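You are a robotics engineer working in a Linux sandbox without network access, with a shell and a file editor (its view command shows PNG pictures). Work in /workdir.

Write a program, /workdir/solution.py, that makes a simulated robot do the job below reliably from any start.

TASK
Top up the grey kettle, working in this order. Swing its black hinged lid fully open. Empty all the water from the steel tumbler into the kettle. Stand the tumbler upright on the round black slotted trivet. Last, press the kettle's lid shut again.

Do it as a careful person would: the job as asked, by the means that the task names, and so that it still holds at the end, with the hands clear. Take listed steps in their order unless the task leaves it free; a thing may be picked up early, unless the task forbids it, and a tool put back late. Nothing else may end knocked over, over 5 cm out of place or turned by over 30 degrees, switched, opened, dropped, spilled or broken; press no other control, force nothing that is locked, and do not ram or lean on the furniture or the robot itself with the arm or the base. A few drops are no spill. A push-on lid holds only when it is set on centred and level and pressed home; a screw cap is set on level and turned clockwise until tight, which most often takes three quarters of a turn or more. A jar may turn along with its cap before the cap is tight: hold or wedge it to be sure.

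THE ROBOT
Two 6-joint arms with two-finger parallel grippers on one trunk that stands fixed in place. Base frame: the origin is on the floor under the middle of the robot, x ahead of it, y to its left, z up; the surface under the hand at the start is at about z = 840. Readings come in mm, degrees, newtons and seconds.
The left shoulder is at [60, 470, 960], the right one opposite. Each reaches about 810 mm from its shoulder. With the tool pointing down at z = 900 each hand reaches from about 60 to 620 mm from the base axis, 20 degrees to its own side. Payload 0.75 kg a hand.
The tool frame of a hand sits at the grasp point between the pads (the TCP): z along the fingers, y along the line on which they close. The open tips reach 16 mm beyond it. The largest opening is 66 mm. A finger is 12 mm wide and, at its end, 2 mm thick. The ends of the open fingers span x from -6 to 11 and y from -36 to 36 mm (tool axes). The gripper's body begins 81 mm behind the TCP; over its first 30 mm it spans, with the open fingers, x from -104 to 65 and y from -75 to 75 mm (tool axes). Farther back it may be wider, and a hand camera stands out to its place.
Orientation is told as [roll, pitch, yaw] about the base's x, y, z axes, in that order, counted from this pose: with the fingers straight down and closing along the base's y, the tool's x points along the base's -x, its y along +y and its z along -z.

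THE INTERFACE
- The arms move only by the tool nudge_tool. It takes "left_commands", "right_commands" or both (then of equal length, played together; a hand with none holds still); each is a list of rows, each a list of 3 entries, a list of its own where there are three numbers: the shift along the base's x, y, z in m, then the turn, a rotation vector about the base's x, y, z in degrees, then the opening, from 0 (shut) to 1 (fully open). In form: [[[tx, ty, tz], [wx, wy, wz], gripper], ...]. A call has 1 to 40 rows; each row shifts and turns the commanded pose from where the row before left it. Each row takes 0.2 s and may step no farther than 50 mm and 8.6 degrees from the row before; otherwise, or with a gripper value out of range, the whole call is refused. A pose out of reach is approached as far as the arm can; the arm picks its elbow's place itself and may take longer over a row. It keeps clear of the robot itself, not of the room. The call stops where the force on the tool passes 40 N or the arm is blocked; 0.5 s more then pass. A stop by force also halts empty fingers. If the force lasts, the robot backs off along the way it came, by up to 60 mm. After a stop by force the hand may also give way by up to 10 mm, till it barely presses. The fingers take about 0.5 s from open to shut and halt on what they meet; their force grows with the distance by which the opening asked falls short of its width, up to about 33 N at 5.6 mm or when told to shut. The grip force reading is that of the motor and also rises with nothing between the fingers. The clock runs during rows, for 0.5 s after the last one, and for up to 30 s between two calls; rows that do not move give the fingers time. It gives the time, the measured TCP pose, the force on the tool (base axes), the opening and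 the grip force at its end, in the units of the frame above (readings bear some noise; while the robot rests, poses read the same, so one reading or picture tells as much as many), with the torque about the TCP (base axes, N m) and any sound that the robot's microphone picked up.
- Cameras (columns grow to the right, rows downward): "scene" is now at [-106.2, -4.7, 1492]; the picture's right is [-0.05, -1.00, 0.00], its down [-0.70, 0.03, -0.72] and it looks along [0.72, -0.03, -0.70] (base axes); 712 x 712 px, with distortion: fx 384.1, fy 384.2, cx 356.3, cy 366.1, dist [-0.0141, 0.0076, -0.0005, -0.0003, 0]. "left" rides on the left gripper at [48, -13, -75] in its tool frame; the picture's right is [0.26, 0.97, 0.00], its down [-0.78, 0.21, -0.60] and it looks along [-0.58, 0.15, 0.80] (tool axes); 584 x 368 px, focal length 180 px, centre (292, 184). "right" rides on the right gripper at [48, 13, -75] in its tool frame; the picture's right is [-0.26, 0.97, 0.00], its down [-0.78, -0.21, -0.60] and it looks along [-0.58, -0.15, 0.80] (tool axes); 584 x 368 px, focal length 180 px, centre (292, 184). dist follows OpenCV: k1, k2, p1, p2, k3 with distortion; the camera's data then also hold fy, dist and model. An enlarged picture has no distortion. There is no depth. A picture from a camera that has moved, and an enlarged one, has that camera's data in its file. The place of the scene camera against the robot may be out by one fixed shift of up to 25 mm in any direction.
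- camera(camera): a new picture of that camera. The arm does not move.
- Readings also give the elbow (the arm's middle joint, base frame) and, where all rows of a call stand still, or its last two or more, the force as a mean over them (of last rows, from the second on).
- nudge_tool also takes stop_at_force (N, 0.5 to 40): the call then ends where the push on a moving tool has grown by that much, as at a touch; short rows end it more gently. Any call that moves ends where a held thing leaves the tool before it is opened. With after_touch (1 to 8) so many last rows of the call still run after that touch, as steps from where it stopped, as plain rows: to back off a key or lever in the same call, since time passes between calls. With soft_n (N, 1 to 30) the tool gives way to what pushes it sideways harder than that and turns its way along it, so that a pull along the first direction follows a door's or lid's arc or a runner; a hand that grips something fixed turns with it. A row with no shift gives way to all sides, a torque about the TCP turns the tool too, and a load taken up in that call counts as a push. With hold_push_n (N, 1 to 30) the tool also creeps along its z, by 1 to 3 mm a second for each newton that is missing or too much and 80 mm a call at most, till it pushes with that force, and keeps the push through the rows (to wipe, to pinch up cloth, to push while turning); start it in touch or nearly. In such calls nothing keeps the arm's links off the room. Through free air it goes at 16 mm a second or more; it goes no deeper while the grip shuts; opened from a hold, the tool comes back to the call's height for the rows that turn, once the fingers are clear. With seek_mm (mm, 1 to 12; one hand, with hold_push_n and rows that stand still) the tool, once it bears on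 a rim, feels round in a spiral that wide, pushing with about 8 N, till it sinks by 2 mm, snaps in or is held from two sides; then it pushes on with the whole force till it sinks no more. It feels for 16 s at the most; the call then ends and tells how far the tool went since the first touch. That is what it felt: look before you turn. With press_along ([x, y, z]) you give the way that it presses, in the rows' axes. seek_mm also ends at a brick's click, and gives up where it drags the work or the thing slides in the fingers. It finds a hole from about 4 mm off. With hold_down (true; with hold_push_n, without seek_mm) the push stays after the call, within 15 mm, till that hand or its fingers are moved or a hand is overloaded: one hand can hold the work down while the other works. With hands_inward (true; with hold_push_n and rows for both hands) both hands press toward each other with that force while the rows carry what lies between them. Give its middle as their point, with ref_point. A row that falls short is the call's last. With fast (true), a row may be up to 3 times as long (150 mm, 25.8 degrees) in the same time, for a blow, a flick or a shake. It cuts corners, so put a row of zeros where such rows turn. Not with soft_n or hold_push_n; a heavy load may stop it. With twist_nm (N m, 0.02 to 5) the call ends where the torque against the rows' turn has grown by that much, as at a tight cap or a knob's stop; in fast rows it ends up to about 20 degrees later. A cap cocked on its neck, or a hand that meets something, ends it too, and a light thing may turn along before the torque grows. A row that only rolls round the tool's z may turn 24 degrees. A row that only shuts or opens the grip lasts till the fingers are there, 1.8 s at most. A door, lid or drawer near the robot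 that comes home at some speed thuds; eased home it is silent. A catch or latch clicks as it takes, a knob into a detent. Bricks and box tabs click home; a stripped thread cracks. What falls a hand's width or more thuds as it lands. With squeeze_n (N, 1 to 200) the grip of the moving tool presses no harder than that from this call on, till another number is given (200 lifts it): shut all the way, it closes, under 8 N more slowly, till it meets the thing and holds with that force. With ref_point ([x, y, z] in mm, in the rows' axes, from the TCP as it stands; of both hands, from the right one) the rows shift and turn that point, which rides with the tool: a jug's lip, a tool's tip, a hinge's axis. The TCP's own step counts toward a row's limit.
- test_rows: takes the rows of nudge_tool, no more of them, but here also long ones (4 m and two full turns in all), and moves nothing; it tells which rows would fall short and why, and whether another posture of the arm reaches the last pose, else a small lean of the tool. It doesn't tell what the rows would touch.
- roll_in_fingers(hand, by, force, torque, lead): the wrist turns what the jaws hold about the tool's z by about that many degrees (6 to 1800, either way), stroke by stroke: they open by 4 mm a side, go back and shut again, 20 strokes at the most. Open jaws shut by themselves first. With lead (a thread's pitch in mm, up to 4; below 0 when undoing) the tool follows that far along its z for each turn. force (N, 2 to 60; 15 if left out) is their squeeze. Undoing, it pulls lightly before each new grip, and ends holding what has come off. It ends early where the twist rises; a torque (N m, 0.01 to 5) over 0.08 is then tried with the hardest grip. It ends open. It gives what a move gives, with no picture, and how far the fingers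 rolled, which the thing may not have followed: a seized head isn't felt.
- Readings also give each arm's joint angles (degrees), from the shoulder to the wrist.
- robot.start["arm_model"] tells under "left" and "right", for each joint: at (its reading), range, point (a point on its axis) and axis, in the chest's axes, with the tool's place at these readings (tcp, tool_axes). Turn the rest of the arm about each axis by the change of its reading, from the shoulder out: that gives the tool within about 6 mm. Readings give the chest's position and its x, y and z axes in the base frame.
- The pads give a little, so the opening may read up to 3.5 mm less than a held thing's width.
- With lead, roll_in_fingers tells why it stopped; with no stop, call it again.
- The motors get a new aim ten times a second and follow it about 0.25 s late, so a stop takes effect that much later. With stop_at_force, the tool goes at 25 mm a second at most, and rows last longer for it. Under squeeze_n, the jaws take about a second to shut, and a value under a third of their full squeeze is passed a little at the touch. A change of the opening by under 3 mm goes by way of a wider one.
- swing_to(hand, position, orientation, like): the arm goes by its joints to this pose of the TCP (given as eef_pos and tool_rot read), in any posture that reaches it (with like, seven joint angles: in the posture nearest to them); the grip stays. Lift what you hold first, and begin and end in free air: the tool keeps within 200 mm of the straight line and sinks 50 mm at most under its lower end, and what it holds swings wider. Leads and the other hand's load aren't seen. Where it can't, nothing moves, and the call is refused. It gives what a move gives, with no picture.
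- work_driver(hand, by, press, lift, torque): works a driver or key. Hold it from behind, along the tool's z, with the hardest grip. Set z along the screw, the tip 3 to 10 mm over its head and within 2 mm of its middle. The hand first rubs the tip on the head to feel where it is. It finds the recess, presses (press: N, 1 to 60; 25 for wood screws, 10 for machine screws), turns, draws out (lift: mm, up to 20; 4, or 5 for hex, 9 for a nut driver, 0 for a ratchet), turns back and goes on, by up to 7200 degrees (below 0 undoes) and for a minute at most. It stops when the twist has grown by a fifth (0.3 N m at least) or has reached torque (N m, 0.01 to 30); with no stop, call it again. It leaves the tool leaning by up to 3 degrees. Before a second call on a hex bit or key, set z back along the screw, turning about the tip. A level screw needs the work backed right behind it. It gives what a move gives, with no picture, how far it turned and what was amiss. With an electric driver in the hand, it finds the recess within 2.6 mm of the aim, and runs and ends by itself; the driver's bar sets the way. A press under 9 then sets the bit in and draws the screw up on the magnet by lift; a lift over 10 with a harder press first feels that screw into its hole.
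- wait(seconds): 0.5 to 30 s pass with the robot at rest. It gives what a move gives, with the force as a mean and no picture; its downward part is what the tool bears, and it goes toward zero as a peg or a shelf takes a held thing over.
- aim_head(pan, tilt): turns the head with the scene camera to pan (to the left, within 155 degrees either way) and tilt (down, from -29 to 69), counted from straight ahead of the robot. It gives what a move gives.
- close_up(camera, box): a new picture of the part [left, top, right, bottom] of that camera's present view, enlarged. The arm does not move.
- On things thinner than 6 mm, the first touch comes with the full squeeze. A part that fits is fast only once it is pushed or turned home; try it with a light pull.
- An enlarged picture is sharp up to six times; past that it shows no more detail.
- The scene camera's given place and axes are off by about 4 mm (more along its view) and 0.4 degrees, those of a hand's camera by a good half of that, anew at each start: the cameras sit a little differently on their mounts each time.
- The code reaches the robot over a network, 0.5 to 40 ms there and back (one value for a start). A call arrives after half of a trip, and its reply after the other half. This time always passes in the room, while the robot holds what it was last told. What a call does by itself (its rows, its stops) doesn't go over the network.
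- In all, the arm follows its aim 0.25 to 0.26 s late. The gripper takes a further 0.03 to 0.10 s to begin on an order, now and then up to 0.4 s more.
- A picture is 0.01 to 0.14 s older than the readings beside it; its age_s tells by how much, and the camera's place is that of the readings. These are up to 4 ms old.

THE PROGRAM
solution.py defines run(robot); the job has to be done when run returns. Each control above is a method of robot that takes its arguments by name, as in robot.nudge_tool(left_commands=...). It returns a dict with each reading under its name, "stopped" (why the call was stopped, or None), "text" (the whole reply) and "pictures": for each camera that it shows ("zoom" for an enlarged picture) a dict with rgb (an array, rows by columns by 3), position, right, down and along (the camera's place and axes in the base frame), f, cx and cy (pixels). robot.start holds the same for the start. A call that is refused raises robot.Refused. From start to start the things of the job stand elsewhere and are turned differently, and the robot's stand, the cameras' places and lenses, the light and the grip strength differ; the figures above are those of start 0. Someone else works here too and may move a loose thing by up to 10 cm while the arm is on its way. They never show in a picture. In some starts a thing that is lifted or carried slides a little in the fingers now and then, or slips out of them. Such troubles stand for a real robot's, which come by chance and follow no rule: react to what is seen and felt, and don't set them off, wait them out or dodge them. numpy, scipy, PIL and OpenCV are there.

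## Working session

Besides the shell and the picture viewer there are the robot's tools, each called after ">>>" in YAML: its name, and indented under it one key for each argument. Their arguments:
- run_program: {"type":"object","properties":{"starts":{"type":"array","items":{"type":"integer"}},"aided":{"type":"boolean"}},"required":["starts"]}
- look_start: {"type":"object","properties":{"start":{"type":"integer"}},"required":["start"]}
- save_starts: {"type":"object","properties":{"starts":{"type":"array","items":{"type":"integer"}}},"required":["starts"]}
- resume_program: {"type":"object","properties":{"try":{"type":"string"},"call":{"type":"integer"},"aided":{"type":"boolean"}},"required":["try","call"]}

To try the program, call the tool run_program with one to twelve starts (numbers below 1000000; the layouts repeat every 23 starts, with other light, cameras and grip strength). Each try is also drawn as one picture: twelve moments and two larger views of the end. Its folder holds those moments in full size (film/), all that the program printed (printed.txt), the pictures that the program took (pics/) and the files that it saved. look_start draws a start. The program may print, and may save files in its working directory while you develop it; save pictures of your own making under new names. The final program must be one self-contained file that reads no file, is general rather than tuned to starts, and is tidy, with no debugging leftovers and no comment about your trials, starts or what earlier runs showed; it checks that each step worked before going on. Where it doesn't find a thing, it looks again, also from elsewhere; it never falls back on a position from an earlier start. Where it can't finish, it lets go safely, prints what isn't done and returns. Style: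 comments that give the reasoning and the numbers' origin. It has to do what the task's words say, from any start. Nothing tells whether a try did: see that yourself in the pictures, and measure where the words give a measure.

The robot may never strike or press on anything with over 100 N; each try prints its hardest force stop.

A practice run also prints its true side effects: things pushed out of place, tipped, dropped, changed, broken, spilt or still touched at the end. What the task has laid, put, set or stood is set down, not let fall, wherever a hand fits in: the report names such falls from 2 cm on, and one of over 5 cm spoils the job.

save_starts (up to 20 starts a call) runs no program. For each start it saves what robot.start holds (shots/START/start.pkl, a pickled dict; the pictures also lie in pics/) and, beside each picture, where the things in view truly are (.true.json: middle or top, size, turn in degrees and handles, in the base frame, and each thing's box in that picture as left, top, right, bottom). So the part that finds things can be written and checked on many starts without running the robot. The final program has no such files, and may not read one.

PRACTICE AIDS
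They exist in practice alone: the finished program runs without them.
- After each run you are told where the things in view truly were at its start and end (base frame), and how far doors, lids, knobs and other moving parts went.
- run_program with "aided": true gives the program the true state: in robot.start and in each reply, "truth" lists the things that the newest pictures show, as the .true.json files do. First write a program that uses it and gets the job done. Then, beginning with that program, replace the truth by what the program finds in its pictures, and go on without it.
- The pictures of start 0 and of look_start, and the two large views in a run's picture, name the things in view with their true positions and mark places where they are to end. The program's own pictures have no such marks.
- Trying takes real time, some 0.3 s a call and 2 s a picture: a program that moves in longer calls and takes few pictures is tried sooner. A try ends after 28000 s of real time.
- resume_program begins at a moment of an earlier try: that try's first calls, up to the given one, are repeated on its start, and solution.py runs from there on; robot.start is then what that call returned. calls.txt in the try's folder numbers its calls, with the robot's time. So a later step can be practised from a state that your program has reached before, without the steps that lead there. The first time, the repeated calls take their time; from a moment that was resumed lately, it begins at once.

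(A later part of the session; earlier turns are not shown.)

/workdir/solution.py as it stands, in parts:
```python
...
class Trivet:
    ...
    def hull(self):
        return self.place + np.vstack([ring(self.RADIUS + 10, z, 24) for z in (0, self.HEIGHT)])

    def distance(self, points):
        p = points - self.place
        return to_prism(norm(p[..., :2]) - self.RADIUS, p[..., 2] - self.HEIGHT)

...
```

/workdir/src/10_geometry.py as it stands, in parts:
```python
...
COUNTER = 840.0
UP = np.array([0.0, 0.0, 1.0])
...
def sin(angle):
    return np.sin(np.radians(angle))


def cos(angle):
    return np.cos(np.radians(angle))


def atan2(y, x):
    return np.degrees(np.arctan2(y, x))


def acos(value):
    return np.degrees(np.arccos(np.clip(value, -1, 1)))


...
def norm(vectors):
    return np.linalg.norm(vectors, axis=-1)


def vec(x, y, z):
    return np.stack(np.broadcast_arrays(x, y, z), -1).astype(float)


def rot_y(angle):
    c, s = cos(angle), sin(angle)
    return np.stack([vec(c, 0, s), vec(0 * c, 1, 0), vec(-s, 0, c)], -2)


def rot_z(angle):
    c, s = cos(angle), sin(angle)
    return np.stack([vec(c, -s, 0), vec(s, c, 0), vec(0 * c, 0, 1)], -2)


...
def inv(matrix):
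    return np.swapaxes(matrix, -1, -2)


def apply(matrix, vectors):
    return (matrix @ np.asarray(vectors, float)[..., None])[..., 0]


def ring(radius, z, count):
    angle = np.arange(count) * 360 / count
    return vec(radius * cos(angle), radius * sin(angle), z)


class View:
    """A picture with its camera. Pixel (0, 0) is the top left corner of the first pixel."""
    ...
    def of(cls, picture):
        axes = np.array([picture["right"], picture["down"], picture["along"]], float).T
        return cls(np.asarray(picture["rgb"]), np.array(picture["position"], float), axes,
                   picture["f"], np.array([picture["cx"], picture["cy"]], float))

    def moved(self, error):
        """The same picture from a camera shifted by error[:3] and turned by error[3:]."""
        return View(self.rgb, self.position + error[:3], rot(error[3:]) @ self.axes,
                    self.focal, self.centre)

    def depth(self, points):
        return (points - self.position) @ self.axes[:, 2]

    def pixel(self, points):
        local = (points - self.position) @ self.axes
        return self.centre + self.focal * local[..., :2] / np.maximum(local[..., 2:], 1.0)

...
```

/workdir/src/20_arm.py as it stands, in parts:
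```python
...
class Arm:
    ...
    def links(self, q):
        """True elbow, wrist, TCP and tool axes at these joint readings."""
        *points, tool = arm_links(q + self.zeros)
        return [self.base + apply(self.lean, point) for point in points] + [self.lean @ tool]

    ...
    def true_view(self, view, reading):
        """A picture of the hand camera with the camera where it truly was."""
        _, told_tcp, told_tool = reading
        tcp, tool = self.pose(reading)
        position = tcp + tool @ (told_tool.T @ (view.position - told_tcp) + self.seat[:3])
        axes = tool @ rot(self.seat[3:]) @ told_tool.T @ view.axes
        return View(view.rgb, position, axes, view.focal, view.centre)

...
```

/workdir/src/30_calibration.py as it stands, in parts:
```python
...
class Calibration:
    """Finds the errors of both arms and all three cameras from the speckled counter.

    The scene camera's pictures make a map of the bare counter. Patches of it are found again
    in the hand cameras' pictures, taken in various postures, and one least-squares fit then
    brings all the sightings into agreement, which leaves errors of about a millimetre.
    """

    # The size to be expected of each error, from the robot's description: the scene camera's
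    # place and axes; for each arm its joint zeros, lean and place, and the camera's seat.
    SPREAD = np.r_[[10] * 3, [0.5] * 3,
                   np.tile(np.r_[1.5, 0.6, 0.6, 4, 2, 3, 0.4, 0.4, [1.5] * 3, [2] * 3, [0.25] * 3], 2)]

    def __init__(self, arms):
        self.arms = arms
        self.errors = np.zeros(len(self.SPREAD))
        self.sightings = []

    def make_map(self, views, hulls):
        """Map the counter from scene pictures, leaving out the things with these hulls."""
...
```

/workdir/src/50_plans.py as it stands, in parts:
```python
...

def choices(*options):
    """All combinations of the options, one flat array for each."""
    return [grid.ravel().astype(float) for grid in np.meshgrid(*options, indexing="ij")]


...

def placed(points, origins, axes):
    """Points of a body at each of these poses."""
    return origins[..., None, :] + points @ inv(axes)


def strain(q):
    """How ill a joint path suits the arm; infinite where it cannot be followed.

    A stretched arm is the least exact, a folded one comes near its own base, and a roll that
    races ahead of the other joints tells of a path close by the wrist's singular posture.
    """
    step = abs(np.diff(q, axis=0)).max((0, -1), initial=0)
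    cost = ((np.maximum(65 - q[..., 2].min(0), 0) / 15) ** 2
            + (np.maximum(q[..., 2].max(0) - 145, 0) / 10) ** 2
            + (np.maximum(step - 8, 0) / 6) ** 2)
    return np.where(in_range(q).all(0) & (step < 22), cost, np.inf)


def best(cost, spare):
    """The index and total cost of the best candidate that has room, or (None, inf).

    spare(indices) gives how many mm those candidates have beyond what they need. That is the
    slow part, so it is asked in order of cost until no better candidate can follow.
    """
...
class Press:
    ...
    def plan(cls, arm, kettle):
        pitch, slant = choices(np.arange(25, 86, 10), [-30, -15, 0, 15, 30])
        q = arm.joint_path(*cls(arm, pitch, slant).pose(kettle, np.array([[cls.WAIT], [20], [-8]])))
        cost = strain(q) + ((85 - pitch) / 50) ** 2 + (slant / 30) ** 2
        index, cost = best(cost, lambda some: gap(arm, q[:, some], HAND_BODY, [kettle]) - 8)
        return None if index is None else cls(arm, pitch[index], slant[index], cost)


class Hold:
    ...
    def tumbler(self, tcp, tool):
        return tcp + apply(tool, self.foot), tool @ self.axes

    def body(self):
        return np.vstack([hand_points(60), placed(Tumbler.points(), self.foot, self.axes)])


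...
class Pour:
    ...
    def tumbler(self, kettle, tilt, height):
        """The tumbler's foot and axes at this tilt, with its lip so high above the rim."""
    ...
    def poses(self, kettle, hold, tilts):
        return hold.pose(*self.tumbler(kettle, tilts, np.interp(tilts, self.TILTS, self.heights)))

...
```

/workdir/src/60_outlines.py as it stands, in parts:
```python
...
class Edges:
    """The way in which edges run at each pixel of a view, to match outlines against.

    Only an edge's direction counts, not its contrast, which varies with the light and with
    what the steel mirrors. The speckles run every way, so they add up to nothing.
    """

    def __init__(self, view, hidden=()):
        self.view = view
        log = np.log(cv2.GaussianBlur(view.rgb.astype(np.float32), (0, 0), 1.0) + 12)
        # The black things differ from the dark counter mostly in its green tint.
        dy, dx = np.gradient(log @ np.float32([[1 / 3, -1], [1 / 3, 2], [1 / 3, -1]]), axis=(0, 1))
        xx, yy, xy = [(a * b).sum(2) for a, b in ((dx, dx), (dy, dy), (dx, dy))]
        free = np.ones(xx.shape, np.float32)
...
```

```bash
cd /workdir; python3 - <<'EOF'
p='src/10_geometry.py'; s=open(p).read()
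s=s.replace('''def ring(radius, z, count):
    angle = np.arange(count) * 360 / count
    return vec(radius * cos(angle), radius * sin(angle), z)
''','''def placed(points, origins, axes):
    """Points of a body at each of these poses."""
    return origins[..., None, :] + points @ inv(axes)


def arc(radius, z, count, start=0, end=360):
    """Points on a circle about the z axis."""
    angle = np.linspace(start, end, count, axis=-1)
    return vec(radius * cos(angle), radius * sin(angle), z)


def finer(table, parts):
    """A table of waypoints with each step cut into so many parts."""
    table = np.asarray(table, float)
    share = (np.arange(parts) / parts).reshape((-1,) + (1,) * table.ndim)
    steps = np.swapaxes(table[:-1] + share * (table[1:] - table[:-1]), 0, 1)
    return np.concatenate([steps.reshape((-1,) + table.shape[1:]), table[-1:]])


def choices(*options):
    """All combinations of the options, one flat array for each."""
    return [grid.ravel().astype(float) for grid in np.meshgrid(*options, indexing="ij")]
''')
open(p,'w').write(s)
p='src/50_plans.py'; s=open(p).read()
a=s.index('def choices('); b=s.index('def strain(')
s=s[:a]+s[b:]
open(p,'w').write(s)
p='src/30_calibration.py'; s=open(p).read()
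s=s.replace("0.4, 0.4, [1.5] * 3, [2] * 3","0.4, 0.4, [4] * 3, [2] * 3")
open(p,'w').write(s)
EOF
rm src/60_outlines.py
cat > src/40_shapes.py <<'EOF'


# ------------------------------------------------------------------ shapes
# All sizes are measured in enlarged pictures from the calibrated cameras. A thing gives its
# distance from points, for planning, and its outline, for finding it in a picture. An outline
# is a list of curves with a point every 5 mm or so, NaN where hidden. A thing made from arrays
# stands for many guesses, and its curves then have one more axis in front.

def box_points(x, y, z, step):
    """Points on the faces of a box with these ranges."""
    axes = [np.linspace(low, high, int((high - low) / step) + 2) for low, high in (x, y, z)]
    points = vec(*np.meshgrid(*axes)).reshape(-1, 3)
    return points[((points == points.min(0)) | (points == points.max(0))).any(1)]


# In tool axes: rail, wrist, the housing on top and its post, and the hand camera underneath.
HAND_PARTS = [box_points((-22, 22), (-75, 75), (-110, -81), 23),
              box_points((-26, 26), (-28, 28), (-215, -120), 30),
              box_points((-104, -56), (-22, 22), (-137, -88), 25),
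              box_points((-55, -25), (-10, 10), (-125, -105), 31),
              box_points((30, 65), (-24, 24), (-95, -74), 25)]
# Cross sections of a finger: z, its span in x, and its inner and outer face beyond the opening.
FINGER = np.array([[17, -2, 8, 0, 2], [8, -5, 9, 0, 5], [0, -7, 10, 1, 8], [-10, -11, 12, 1, 12],
                   [-20, -14, 13, 2, 16], [-32, -19, 15, 2, 21], [-45, -24, 22, 3, 27],
                   [-58, -28, 28, 4, 29], [-72, -20, 20, 4, 29]], float)


def fingers(opening):
    return [np.array([[x, side * (opening / 2 + y), z] for z, low, high, inner, outer in FINGER
                      for x in (low, (low + high) / 2, high) for y in (inner, outer)])
            for side in (-1, 1)]


def hand_points(opening):
    return np.vstack(fingers(opening) + HAND_PARTS)


def to_rod(points, start, end, radius):
    start, run = np.asarray(start, float), np.subtract(end, start)
    share = np.clip((points - start) @ run / (run @ run), 0, 1)
    return norm(points - start - share[..., None] * run) - radius


def to_prism(*beyond):
    """The distance to a solid, from how far a point is beyond each of its crossing bounds."""
    beyond = np.stack(np.broadcast_arrays(*beyond), -1)
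    return norm(np.maximum(beyond, 0)) + np.minimum(beyond.max(-1), 0)


def cone_sides(eye, low, high, count):
    """The two sides of a cone about the z axis between two (height, radius), as seen from the
    eye, and the angles between which it faces the eye."""
    (z0, r0), (z1, r1) = low, high
    half = acos((r0 + (r1 - r0) / (z1 - z0) * (eye[..., 2] - z0)) / norm(eye[..., :2]))
    facing = atan2(eye[..., 1], eye[..., 0]) + np.array([-half, half])
    z, radius = np.linspace(low, high, count).T
    return [vec(radius * cos(angle), radius * sin(angle), z) for angle in facing[..., None]], facing


def shown(where, curve):
    return np.where(np.asarray(where)[..., None], curve, np.nan)


class Kettle:
    """Its own axes start on the counter under the middle of its body, with x to the spout."""

    RIM, RIM_RADIUS, FOOT_RADIUS = 198.0, 60.0, 80.0
    HINGE = np.array([-61.5, 0, 199])
    KNOB, KNOB_RADIUS = np.array([13.0, 0, 224]), 12.0
    LID_RADIUS, LID_FRONT, LID_UNDER, LID_TOP = 59.0, 42.0, 192.0, 209.0
    OPEN = 82.0                             # the hinge's stop
    HANDLE = np.array([[-58.0, 0, 178], [-104, 0, 180], [-123, 0, 160], [-126, 0, 59],
                       [-107, 0, 42], [-75, 0, 37]])

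    def __init__(self, x, y, heading=0.0, lid=0.0):
        self.place, self.heading, self.lid = vec(x, y, COUNTER), heading, lid
        self.axes = rot_z(heading)

    def numbers(self):
        return np.r_[self.place[:2], self.heading, self.lid]

    def world(self, points):
        return self.place + np.asarray(points, float) @ self.axes.T

    def on_lid(self, points, lid):
        """Where points of the shut lid (kettle's axes) are when it is open by that angle."""
        return self.world(self.HINGE + apply(rot_y(-np.asarray(lid, float)), points - self.HINGE))

    def lid_axes(self, lid):
        return self.axes @ rot_y(-np.asarray(lid, float))

    def hull(self):
        return self.world(np.vstack([arc(88, 0, 24), arc(66, 215, 24), [[86, 0, 200]],
                                     self.HANDLE + [-16, 14, 12], self.HANDLE + [-16, -14, 12]]))

    def radius(self, height):
        return np.interp(height, [0, self.RIM], [self.FOOT_RADIUS, self.RIM_RADIUS])

    def to_body(self, points):
        p = (points - self.place) @ self.axes
        parts = [to_prism(norm(p[..., :2]) - self.radius(p[..., 2]), p[..., 2] - self.RIM),
                 to_rod(p, (50, 0, 186), (69, 0, 186), 11),         # spout
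                 to_rod(p, (-38, 65, 22), (-56, 97, 22), 20)]       # switch
        parts += [to_rod(p, a, b, 12) for a, b in zip(self.HANDLE, self.HANDLE[1:])]
        return np.min(parts, 0)

    def to_lid(self, points, lid, knob=True):
        p = (points - self.world(self.HINGE)) @ self.lid_axes(lid) + self.HINGE
        radius = norm(p[..., :2])
        dome = self.LID_TOP - 6 * np.minimum(radius / self.LID_RADIUS, 1) ** 2
        distance = to_prism(np.maximum(radius - self.LID_RADIUS, p[..., 0] - self.LID_FRONT),
                            np.maximum(p[..., 2] - dome, self.LID_UNDER - p[..., 2]))
        if knob:
            distance = np.minimum(distance, to_rod(p, self.KNOB - 12 * UP, self.KNOB - 3 * UP,
                                                   self.KNOB_RADIUS + 1))
        return distance

    def distance(self, points):
        # The exact shape is slow to ask, and is only needed close by.
        distance = to_rod(points, self.world((-20, 0, 60)), self.world((-20, 0, 200)), 135)
        near = points[distance < 40]
        distance[distance < 40] = np.minimum(self.to_body(near), self.to_lid(near, self.lid))
        return distance

    def outline(self, eye, rough=False):
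        """A rough outline is only what looks much the same at any heading."""
        eye = apply(inv(self.axes), eye - self.place)
        sides, facing = cone_sides(eye, (27, 78.5), (187, 60.9), 28)
        spout = np.exp(-(np.linspace(-180, 180, 73) / 16) ** 2)
        curves = sides + [arc(78.4, 15.2, 40, *facing),             # the black foot's upper edge
                          arc(79.8, 2.4, 24, facing[0] + 35, facing[1] - 35),
                          arc(58.5 + 17.2 * spout, self.RIM - 2.8 * spout, 73, -180, 180)]
        if not rough:
            curves += self.handle_outline(eye) + self.lid_outline(eye)
        return [placed(curve, self.place, self.axes) for curve in curves]

    def handle_outline(self, eye):
        line = finer(self.HANDLE, 6)
        ray = eye[..., None, :] - line
        across = np.cross(np.gradient(line, axis=0), ray)
        # It is hidden where the ray to the eye leads through the body.
        share = np.clip(-(line * ray)[..., :2].sum(-1) / norm(ray[..., :2]) ** 2, 0, 1)
        nearest = line + share[..., None] * ray
        seen = norm(nearest[..., :2]) > self.radius(nearest[..., 2]) - 3
        seen |= nearest[..., 2] > self.RIM + 35
        return [shown(seen, line + side * across / norm(across)[..., None]) for side in (-11, 11)]

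    def lid_outline(self, eye):
        def edge(radius, front, z):
            corner = acos(front / radius)
            return [arc(radius, z, 46, corner, 360 - corner),
                    vec(front, np.linspace(-0.9, 0.9, 15) * radius * sin(corner), z)]

        toward = apply(rot_y(self.lid), eye - self.HINGE) + self.HINGE - self.KNOB
        rise = (toward[..., 2] / norm(toward))[..., None]
        curves = edge(self.LID_RADIUS, self.LID_FRONT, 199.5)
        curves += [shown(rise < 0, curve) for curve in edge(52.8, 37.6, self.LID_UNDER)]
        curves += [shown(rise > -0.3, self.KNOB + arc(11.3, 0, 21))]
        return [self.HINGE + (curve - self.HINGE) @ rot_y(self.lid) for curve in curves]


class Tumbler:
    HEIGHT, RIM_RADIUS = 95.0, 38.0
    PROFILE = np.array([[1, 26.2], [83, 33.4], [HEIGHT, RIM_RADIUS]])   # height and radius

    def __init__(self, x, y, z=COUNTER, axes=np.eye(3)):
        self.place, self.axes = vec(x, y, z), axes

    def numbers(self):
        return self.place[:2]

    @classmethod
    def radius(cls, height):
        return np.interp(height, *cls.PROFILE.T)

    @classmethod
    def points(cls):
        return np.vstack([arc(cls.radius(z), z, 17)[1:] for z in (0, 25, 50, 75, cls.HEIGHT)])

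    def hull(self):
        return placed(self.points() * [1.2, 1.2, 1], self.place, self.axes)

    def distance(self, points):
        p = points - self.place
        return to_prism(norm(p[..., :2]) - self.radius(p[..., 2]), p[..., 2] - self.HEIGHT)

    def outline(self, eye, rough=False):
        eye = apply(inv(self.axes), eye - self.place)
        sides, facing = cone_sides(eye, *self.PROFILE[:2], 18)
        # The far half of an end shows only from beyond that end.
        whole = [facing[0], facing[0] + 360]
        curves = sides + [
            arc(self.RIM_RADIUS, self.HEIGHT, 48, *np.where(eye[..., 2] > self.HEIGHT, whole, facing)),
            arc(25.8, 1, 20, *np.where(eye[..., 2] < 0, whole, facing))]
        return [placed(curve, self.place, self.axes) for curve in curves]


class Trivet:
    HEIGHT, RADIUS = 18.0, 90.0

    def __init__(self, x, y):
        self.place = vec(x, y, COUNTER)

    def numbers(self):
        return self.place[:2]

    def hull(self):
        return self.place + np.vstack([arc(self.RADIUS + 10, z, 24) for z in (0, self.HEIGHT)])

    def distance(self, points):
        p = points - self.place
        return to_prism(norm(p[..., :2]) - self.RADIUS, p[..., 2] - self.HEIGHT)

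    def outline(self, eye, rough=False):
        """The outer and the inner edge of its ring."""
        return [self.place[..., None, :] + arc(radius, z, 73) for radius, z in ((89.2, 17), (82, 18))]
EOF
sed -i 's/HAND_BODY/np.vstack(HAND_PARTS)/' src/50_plans.py
cat > src/60_eyes.py <<'EOF'


# ------------------------------------------------------------------ eyes

class Edges:
    """The way in which edges run at each pixel of a view, to match outlines against.

    Only an edge's direction counts, not its contrast, which varies with the light and with
    what the steel mirrors. The counter's speckles run every way and add up to nothing.
    """

    def __init__(self, view, solids):
        self.view = view
        log = np.log(cv2.GaussianBlur(view.rgb.astype(np.float32), (0, 0), 1.0) + 12)
        # Brightness and greenness: the black things differ from the counter mostly in tint.
        dy, dx = np.gradient(log @ np.float32([[1 / 3, -1], [1 / 3, 2], [1 / 3, -1]]), axis=(0, 1))
        xx, yy, xy = [(a * b).sum(2) for a, b in ((dx, dx), (dy, dy), (dx, dy))]
        free = np.ones(xx.shape, np.float32)
        for points in solids:
            corners = view.pixel(points[view.depth(points) > 5]).astype(np.int32)
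            if len(corners):
                cv2.fillConvexPoly(free, cv2.convexHull(corners), 0)
        # Cosine and sine of twice the direction; they fade out at the grain's 4 % a pixel.
        strength = xx + yy + 0.04 ** 2
        field = np.dstack([(yy - xx) / strength * free, -2 * xy / strength * free, free])
        self.blurred = functools.cache(lambda blur: cv2.GaussianBlur(field, (0, 0), blur))

    def match(self, curves, blur):
        """How many pieces of an outline lie on edges, and how many are in view. With the edges
        blurred by some mm, a rough guess matches too."""
        pixels = [self.view.pixel(curve) for curve in curves]
        middle = np.concatenate([p[..., 1:, :] + p[..., :-1, :] for p in pixels], -2) / 2 - 0.5
        dx, dy = np.nan_to_num(np.concatenate([np.diff(p, axis=-2) for p in pixels], -2)).T
        scale = self.view.focal / max(np.median(self.view.depth(curves[0])), 50)
        found = cv2.remap(self.blurred(round(max(blur * scale, 0.7), 1)),
                          np.nan_to_num(middle, nan=-9).astype(np.float32).reshape(-1, len(dx), 2),
                          None, cv2.INTER_LINEAR).reshape(middle.shape[:-1] + (3,)).T
        along = (found[0] * (dx ** 2 - dy ** 2) + found[1] * 2 * dx * dy) / (dx ** 2 + dy ** 2 + 1e-9)
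        return along.sum(0), found[2].sum(0)

    def score(self, thing, blur, rough=False):
        return self.match(thing.outline(self.view.position, rough), blur)[0]

    def quality(self, thing):
        """The share of the outline in view that lies on edges; None if too little is in view."""
        curves = thing.outline(self.view.position)
        matched, in_view = self.match(curves, 0.6)
        return matched / in_view if in_view > 0.25 * sum(map(len, curves)) else None


def refine(score, guess, sizes=(3, 1.5, 0.7, 0.3)):
    """Climb to the best score(guesses, blur) near a guess, in ever finer steps. A degree moves
    the outlines by about a millimetre, so all numbers take the same steps."""
    steps = np.array(choices(*[[0, -1, 1]] * len(guess)))
    for size in sizes:
        for _ in range(6):
            index = score(guess[:, None] + size * steps, max(size, 0.6)).argmax()
            guess = guess + size * steps[:, index]
            if index == 0:
                break
    return guess


class Eyes:
    # The true outline of a thing matches by 0.42 and more, a wrong one by 0.25 at most.
    GOOD = 0.33

    def __init__(self, robot, arms, calibration):
        self.robot, self.arms, self.calibration = robot, arms, calibration
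        self.scene = View.of(robot.start["pictures"]["scene"])

    # -- pictures

    def picture(self, arm):
        return View.of(self.robot.camera(camera=arm.side)["pictures"][arm.side])

    def enlarged(self, camera, wide, point, reach):
        """The part of a camera's wide view that shows so many mm round a point."""
        size = np.array(wide.rgb.shape[1::-1])
        half = min(reach * wide.focal / max(wide.depth(point), 50), size.min() / 2 - 1)
        middle = np.clip(wide.pixel(point), half, size - half)
        box = np.r_[middle - half, middle + half].astype(int).tolist()
        return View.of(self.robot.close_up(camera=camera, box=box)["pictures"]["zoom"])

    def counter(self):
        """Sharp pictures of the counter within the arms' reach, from the camera as it is told."""
        return [self.enlarged("scene", self.scene, vec(450, y, COUNTER), 330) for y in (250, -250)]

    def edges(self, told, owner=None, held=True):
        """The edges in a picture of the scene camera, or of the owner's hand camera, but for
        what the arms and the tumbler in a hand hide."""
        solids = []
        for arm in self.arms:
            elbow, wrist, tcp, tool = arm.links(arm.q)
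            parts = fingers(arm.opening) + ([] if arm is owner else HAND_PARTS)
            solids += [placed(part * [1.1, 1.05, 1], tcp, tool) for part in parts]
            if arm is not owner:
                joint = box_points(*[(-35, 35)] * 3, 100)
                solids += [np.vstack([elbow + joint, end + joint]) for end in (wrist, arm.base)]
            if arm.hold and held:
                solids.append(arm.hold.tumbler(tcp, tool).hull())
        return Edges(owner.true_view(told, owner.reading) if owner
                     else told.moved(self.calibration.errors[:6]), solids)

    # -- things

    def survey(self, owner=None):
        """Take in the whole workplace. Gives a function that finds a thing in it, or None."""
        camera, wide = (owner.side, self.picture(owner)) if owner else ("scene", self.scene)
        whole = self.edges(wide if owner else self.enlarged(camera, wide, vec(470, -40, 900), 500), owner)
        return functools.partial(self.find, whole, lambda point, reach: self.edges(
            self.enlarged(camera, wide, point, reach), owner))

    def find(self, whole, close_up, make):
        """make(x, y) gives the thing at a place. It is tried all over the arms' reach, and the
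        best three places are looked at closely."""
        xs, ys = np.arange(190.0, 740, 5), np.arange(-520.0, 500, 5)
        scores = np.array([whole.score(make(x, ys), 2.5, rough=True) for x in xs])
        for _ in range(3):
            i, j = np.unravel_index(scores.argmax(), scores.shape)
            scores[max(i - 6, 0):i + 7, max(j - 6, 0):j + 7] = -np.inf
            thing = make(xs[i], ys[j])
            edges = close_up(*thing.window())
            x, y = refine(lambda at, blur: edges.score(make(*at), blur, rough=True), thing.numbers()[:2])
            thing = self.turn_kettle(edges, x, y) if isinstance(thing, Kettle) else make(x, y)
            if (edges.quality(thing) or 0) > self.GOOD:
                return thing
        return None

    def turn_kettle(self, edges, x, y):
        """Find the heading and the lid's angle of a kettle that stands about here."""
        heading, lid = choices(np.arange(0, 360, 4), [0, 12, 25, 40, 55, 70, Kettle.OPEN])
        scores = edges.score(Kettle(x + 0 * lid, y, heading, lid), 2)
        # Edges run side by side here, so the fit may catch on a wrong one: several are tried.
        fits = [refine(lambda guess, blur: edges.score(Kettle(*guess), blur),
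                       np.r_[x, y, heading[i], lid[i]], sizes) for i in np.argsort(-scores)[:3]
                for sizes in ((3, 1.5, 0.7, 0.3), (1.2, 0.7, 0.3))]
        return Kettle(*max(fits, key=lambda fit: edges.score(Kettle(*fit), 0.6)))
EOF
python3 - <<'EOF'
p='/workdir/src/40_shapes.py'; s=open(p).read()
s=s.replace('''    def radius(self, height):
        return np.interp(height, [0, self.RIM]''','''    def window(self):
        """The middle and the reach of a close look at it."""
        return self.place + 140 * UP, 200

    def radius(self, height):
        return np.interp(height, [0, self.RIM]''')
s=s.replace('''        return placed(self.points() * [1.2, 1.2, 1], self.place, self.axes)
''','''        return placed(self.points() * [1.2, 1.2, 1], self.place, self.axes)

    def window(self):
        return self.place + 50 * UP, 130
''')
s=s.replace('''for z in (0, self.HEIGHT)])
''','''for z in (0, self.HEIGHT)])

    def window(self):
        return self.place, 140
''')
open(p,'w').write(s)
EOF
grep -n "hold\b" src/20_arm.py; grep -n "\.tumbler(" src/*.py
```

```text
src/50_plans.py:302:        return hold.pose(*self.tumbler(kettle, tilts, np.interp(tilts, self.TILTS, self.heights)))
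src/50_plans.py:314:        kept = strain(arm.joint_path(*hold.pose(*every.tumbler(kettle, tilts, usual)))) < np.inf
src/50_plans.py:315:        kept |= strain(arm.joint_path(*hold.pose(*every.tumbler(kettle, tilts, usual + 100)))) < np.inf
src/50_plans.py:320:            tcps, tools = hold.pose(*every.tumbler(kettle, tilt, 60.0))
src/50_plans.py:325:        q = arm.joint_path(*hold.pose(*every.tumbler(kettle, tilts, heights)))
src/50_plans.py:349:        foot, axes = hold.tumbler(tcp, tool)
src/60_eyes.py:101:                solids.append(arm.hold.tumbler(tcp, tool).hull())
```

```bash
cd /workdir && ls -la . src dev && wc -l src/* && cat src/10_geometry.py
```

```text
.:
total 112
drwxr-xr-x  9 agent agent  4096 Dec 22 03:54 .
drwxr-xr-x 22 root  root   4096 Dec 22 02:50 ..
drwxr-xr-x  2 agent agent  4096 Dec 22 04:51 __pycache__
drwxr-xr-x  2 agent agent  4096 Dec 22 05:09 dev
drwxr-xr-x  2 agent agent  4096 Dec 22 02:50 pics
drwxr-xr-x 57 agent agent  4096 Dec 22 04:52 runs
drwxr-xr-x 25 agent agent  4096 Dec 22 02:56 shots
-rw-r--r--  1 agent agent 73764 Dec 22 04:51 solution.py
drwxr-xr-x  2 agent agent  4096 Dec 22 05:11 src
drwxr-xr-x  3 agent agent  4096 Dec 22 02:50 start0

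dev:
total 10784
drwxr-xr-x 2 agent agent    4096 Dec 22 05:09 .
drwxr-xr-x 9 agent agent    4096 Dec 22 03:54 ..
-rw-r--r-- 1 agent agent 3487909 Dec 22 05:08 a.png
-rw-r--r-- 1 agent agent    3594 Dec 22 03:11 base.py
-rw-r--r-- 1 agent agent    2971 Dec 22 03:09 bund.py
-rw-r--r-- 1 agent agent    3080 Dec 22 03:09 bund2.py
-rw-r--r-- 1 agent agent    1523 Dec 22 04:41 c1.py
-rw-r--r-- 1 agent agent    2000 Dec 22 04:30 c2.py
-rw-r--r-- 1 agent agent    1788 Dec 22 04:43 c3.py
-rw-r--r-- 1 agent agent     892 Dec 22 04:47 c4.py
-rw-r--r-- 1 agent agent    2399 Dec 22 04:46 c5.py
-rw-r--r-- 1 agent agent    1295 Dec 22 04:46 c6.py
-rw-r--r-- 1 agent agent    1247 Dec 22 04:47 c7.py
-rw-r--r-- 1 agent agent     935 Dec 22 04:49 c8.py
-rw-r--r-- 1 agent agent    1515 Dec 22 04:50 c9.py
-rw-r--r-- 1 agent agent    1361 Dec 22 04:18 data.py
-rw-r--r-- 1 agent agent    3579 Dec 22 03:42 devkit.py
-rw-r--r-- 1 agent agent     877 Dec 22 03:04 e1.py
-rw-r--r-- 1 agent agent    2430 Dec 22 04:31 e10.py
-rw-r--r-- 1 agent agent     925 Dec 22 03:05 e2.py
-rw-r--r-- 1 agent agent     506 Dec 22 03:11 e3.py
-rw-r--r-- 1 agent agent    1505 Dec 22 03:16 e4.py
-rw-r--r-- 1 agent agent    1411 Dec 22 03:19 e5.py
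-rw-r--r-- 1 agent agent    1674 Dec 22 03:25 e6.py
-rw-r--r-- 1 agent agent    1955 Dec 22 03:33 e7.py
-rw-r--r-- 1 agent agent    3349 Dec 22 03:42 e8.py
-rw-r--r-- 1 agent agent    1215 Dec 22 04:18 e9.py
-rw-r--r-- 1 agent agent    1932 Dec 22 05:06 f1.py
-rw-r--r-- 1 agent agent    1340 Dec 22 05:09 f2.py
-rw-r--r-- 1 agent agent    1501 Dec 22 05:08 f3.py
-rw-r--r-- 1 agent agent    1999 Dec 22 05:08 f4.py
-rw-r--r-- 1 agent agent     925 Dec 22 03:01 geo.py
-rw-r--r-- 1 agent agent     917 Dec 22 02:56 layouts.py
-rw-r--r-- 1 agent agent 3715542 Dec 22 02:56 m0.png
-rw-r--r-- 1 agent agent 3390287 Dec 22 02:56 m1.png
-rwxr-xr-x 1 agent agent     119 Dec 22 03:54 mk.sh
-rw-r--r-- 1 agent agent     795 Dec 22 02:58 mont.py
-rw-r--r-- 1 agent agent    1277 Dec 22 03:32 off.py
-rw-r--r-- 1 agent agent     588 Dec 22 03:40 p1.py
-rw-r--r-- 1 agent agent     578 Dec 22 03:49 p2.py
-rw-r--r-- 1 agent agent     385 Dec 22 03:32 p3.py
-rw-r--r-- 1 agent agent    1127 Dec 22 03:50 p4.py
-rw-r--r-- 1 agent agent     639 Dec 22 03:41 p5.py
-rw-r--r-- 1 agent agent     863 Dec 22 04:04 p6.py
-rw-r--r-- 1 agent agent    1647 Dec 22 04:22 post.py
-rw-r--r-- 1 agent agent  224128 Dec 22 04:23 postures.npy
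-rw-r--r-- 1 agent agent    3650 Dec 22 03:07 reg.py
-rw-r--r-- 1 agent agent    3783 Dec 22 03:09 reg2.py
-rwxr-xr-x 1 agent agent     278 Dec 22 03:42 show.sh
-rw-r--r-- 1 agent agent    3721 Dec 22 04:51 stub.py
-rw-r--r-- 1 agent agent    1475 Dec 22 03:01 t1.py
-rw-r--r-- 1 agent agent     667 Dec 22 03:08 t2.py
-rw-r--r-- 1 agent agent    1148 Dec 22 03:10 t3.py
-rw-r--r-- 1 agent agent     516 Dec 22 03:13 t4.py
-rw-r--r-- 1 agent agent    1250 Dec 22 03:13 t5.py
-rw-r--r-- 1 agent agent     877 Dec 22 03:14 t6.py
-rw-r--r-- 1 agent agent     487 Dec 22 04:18 v1.py

src:
total 96
drwxr-xr-x 2 agent agent  4096 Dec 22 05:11 .
drwxr-xr-x 9 agent agent  4096 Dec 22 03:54 ..
-rw-r--r-- 1 agent agent  4711 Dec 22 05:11 10_geometry.py
-rw-r--r-- 1 agent agent 12980 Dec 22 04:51 20_arm.py
-rw-r--r-- 1 agent agent  7847 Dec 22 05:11 30_calibration.py
-rw-r--r-- 1 agent agent 10187 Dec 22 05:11 40_shapes.py
-rw-r--r-- 1 agent agent 19625 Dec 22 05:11 50_plans.py
-rw-r--r-- 1 agent agent  7418 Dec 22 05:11 60_eyes.py
-rw-r--r-- 1 agent agent 15405 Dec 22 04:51 80_job.py
  149 src/10_geometry.py
  247 src/20_arm.py
  146 src/30_calibration.py
  226 src/40_shapes.py
  373 src/50_plans.py
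  138 src/60_eyes.py
  357 src/80_job.py
 1636 total
import functools

import cv2
import numpy as np
from scipy.ndimage import map_coordinates
from scipy.optimize import least_squares
from scipy.spatial.transform import Rotation

# Lengths are in mm and angles in degrees, in the robot's base frame unless said otherwise.
COUNTER = 840.0
UP = np.array([0.0, 0.0, 1.0])
SIDES = ("left", "right")


class Trouble(Exception):
    """A step that cannot be finished."""


class Setback(Trouble):
    """A step that went wrong, but may be tried again after a new look."""


# ------------------------------------------------------------------ geometry

def sin(angle):
    return np.sin(np.radians(angle))


def cos(angle):
    return np.cos(np.radians(angle))


def atan2(y, x):
    return np.degrees(np.arctan2(y, x))


def acos(value):
    return np.degrees(np.arccos(np.clip(value, -1, 1)))


def wrap(angle):
    return (angle + 180) % 360 - 180


def norm(vectors):
    return np.linalg.norm(vectors, axis=-1)


def vec(x, y, z):
    return np.stack(np.broadcast_arrays(x, y, z), -1).astype(float)


def rot_y(angle):
    c, s = cos(angle), sin(angle)
    return np.stack([vec(c, 0, s), vec(0 * c, 1, 0), vec(-s, 0, c)], -2)


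def rot_z(angle):
    c, s = cos(angle), sin(angle)
    return np.stack([vec(c, -s, 0), vec(s, c, 0), vec(0 * c, 0, 1)], -2)


def rot(vector):
    return Rotation.from_rotvec(vector, degrees=True).as_matrix()


def rotvec(matrix):
    return Rotation.from_matrix(matrix).as_rotvec(degrees=True)


def inv(matrix):
    return np.swapaxes(matrix, -1, -2)


def apply(matrix, vectors):
    return (matrix @ np.asarray(vectors, float)[..., None])[..., 0]


def placed(points, origins, axes):
    """Points of a body at each of these poses."""
    return origins[..., None, :] + points @ inv(axes)


def arc(radius, z, count, start=0, end=360):
    """Points on a circle about the z axis."""
    angle = np.linspace(start, end, count, axis=-1)
    return vec(radius * cos(angle), radius * sin(angle), z)


def finer(table, parts):
    """A table of waypoints with each step cut into so many parts."""
    table = np.asarray(table, float)
    share = (np.arange(parts) / parts).reshape((-1,) + (1,) * table.ndim)
    steps = np.swapaxes(table[:-1] + share * (table[1:] - table[:-1]), 0, 1)
    return np.concatenate([steps.reshape((-1,) + table.shape[1:]), table[-1:]])


def choices(*options):
    """All combinations of the options, one flat array for each."""
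    return [grid.ravel().astype(float) for grid in np.meshgrid(*options, indexing="ij")]


class View:
    """A picture with its camera. Pixel (0, 0) is the top left corner of the first pixel."""

    def __init__(self, rgb, position, axes, focal, centre):
        self.rgb, self.position, self.axes = rgb, position, axes
        self.focal, self.centre = focal, centre

    @classmethod
    def of(cls, picture):
        axes = np.array([picture["right"], picture["down"], picture["along"]], float).T
        return cls(np.asarray(picture["rgb"]), np.array(picture["position"], float), axes,
                   picture["f"], np.array([picture["cx"], picture["cy"]], float))

    def moved(self, error):
        """The same picture from a camera shifted by error[:3] and turned by error[3:]."""
        return View(self.rgb, self.position + error[:3], rot(error[3:]) @ self.axes,
                    self.focal, self.centre)

    def depth(self, points):
        return (points - self.position) @ self.axes[:, 2]

    def pixel(self, points):
        local = (points - self.position) @ self.axes
        return self.centre + self.focal * local[..., :2] / np.maximum(local[..., 2:], 1.0)

    def on_level(self, pixels, z):
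        """Where the rays through these pixels meet the level plane at height z."""
        flat = (pixels - self.centre) / self.focal
        ray = vec(flat[..., 0], flat[..., 1], 1) @ self.axes.T
        return self.position + ray * ((z - self.position[2]) / ray[..., 2])[..., None]

    def shows(self, points, margin=1):
        size = np.array(self.rgb.shape[1::-1])
        pixels = self.pixel(points)
        return (self.depth(points) > 10) & ((pixels > margin) & (pixels < size - margin)).all(-1)

    def sample(self, image, points):
        """The values of an image of this view at a 2-d array of points."""
        pixels = (self.pixel(points) - 0.5).astype(np.float32)
        return cv2.remap(image, pixels[..., 0], pixels[..., 1], cv2.INTER_LINEAR,
                         borderMode=cv2.BORDER_REPLICATE)

    def brightness(self, blur):
        """Log brightness, so that a step means the same contrast in any light."""
        grey = self.rgb.astype(np.float32).mean(2)
        return np.log(cv2.GaussianBlur(grey, (0, 0), blur) + 12)
```

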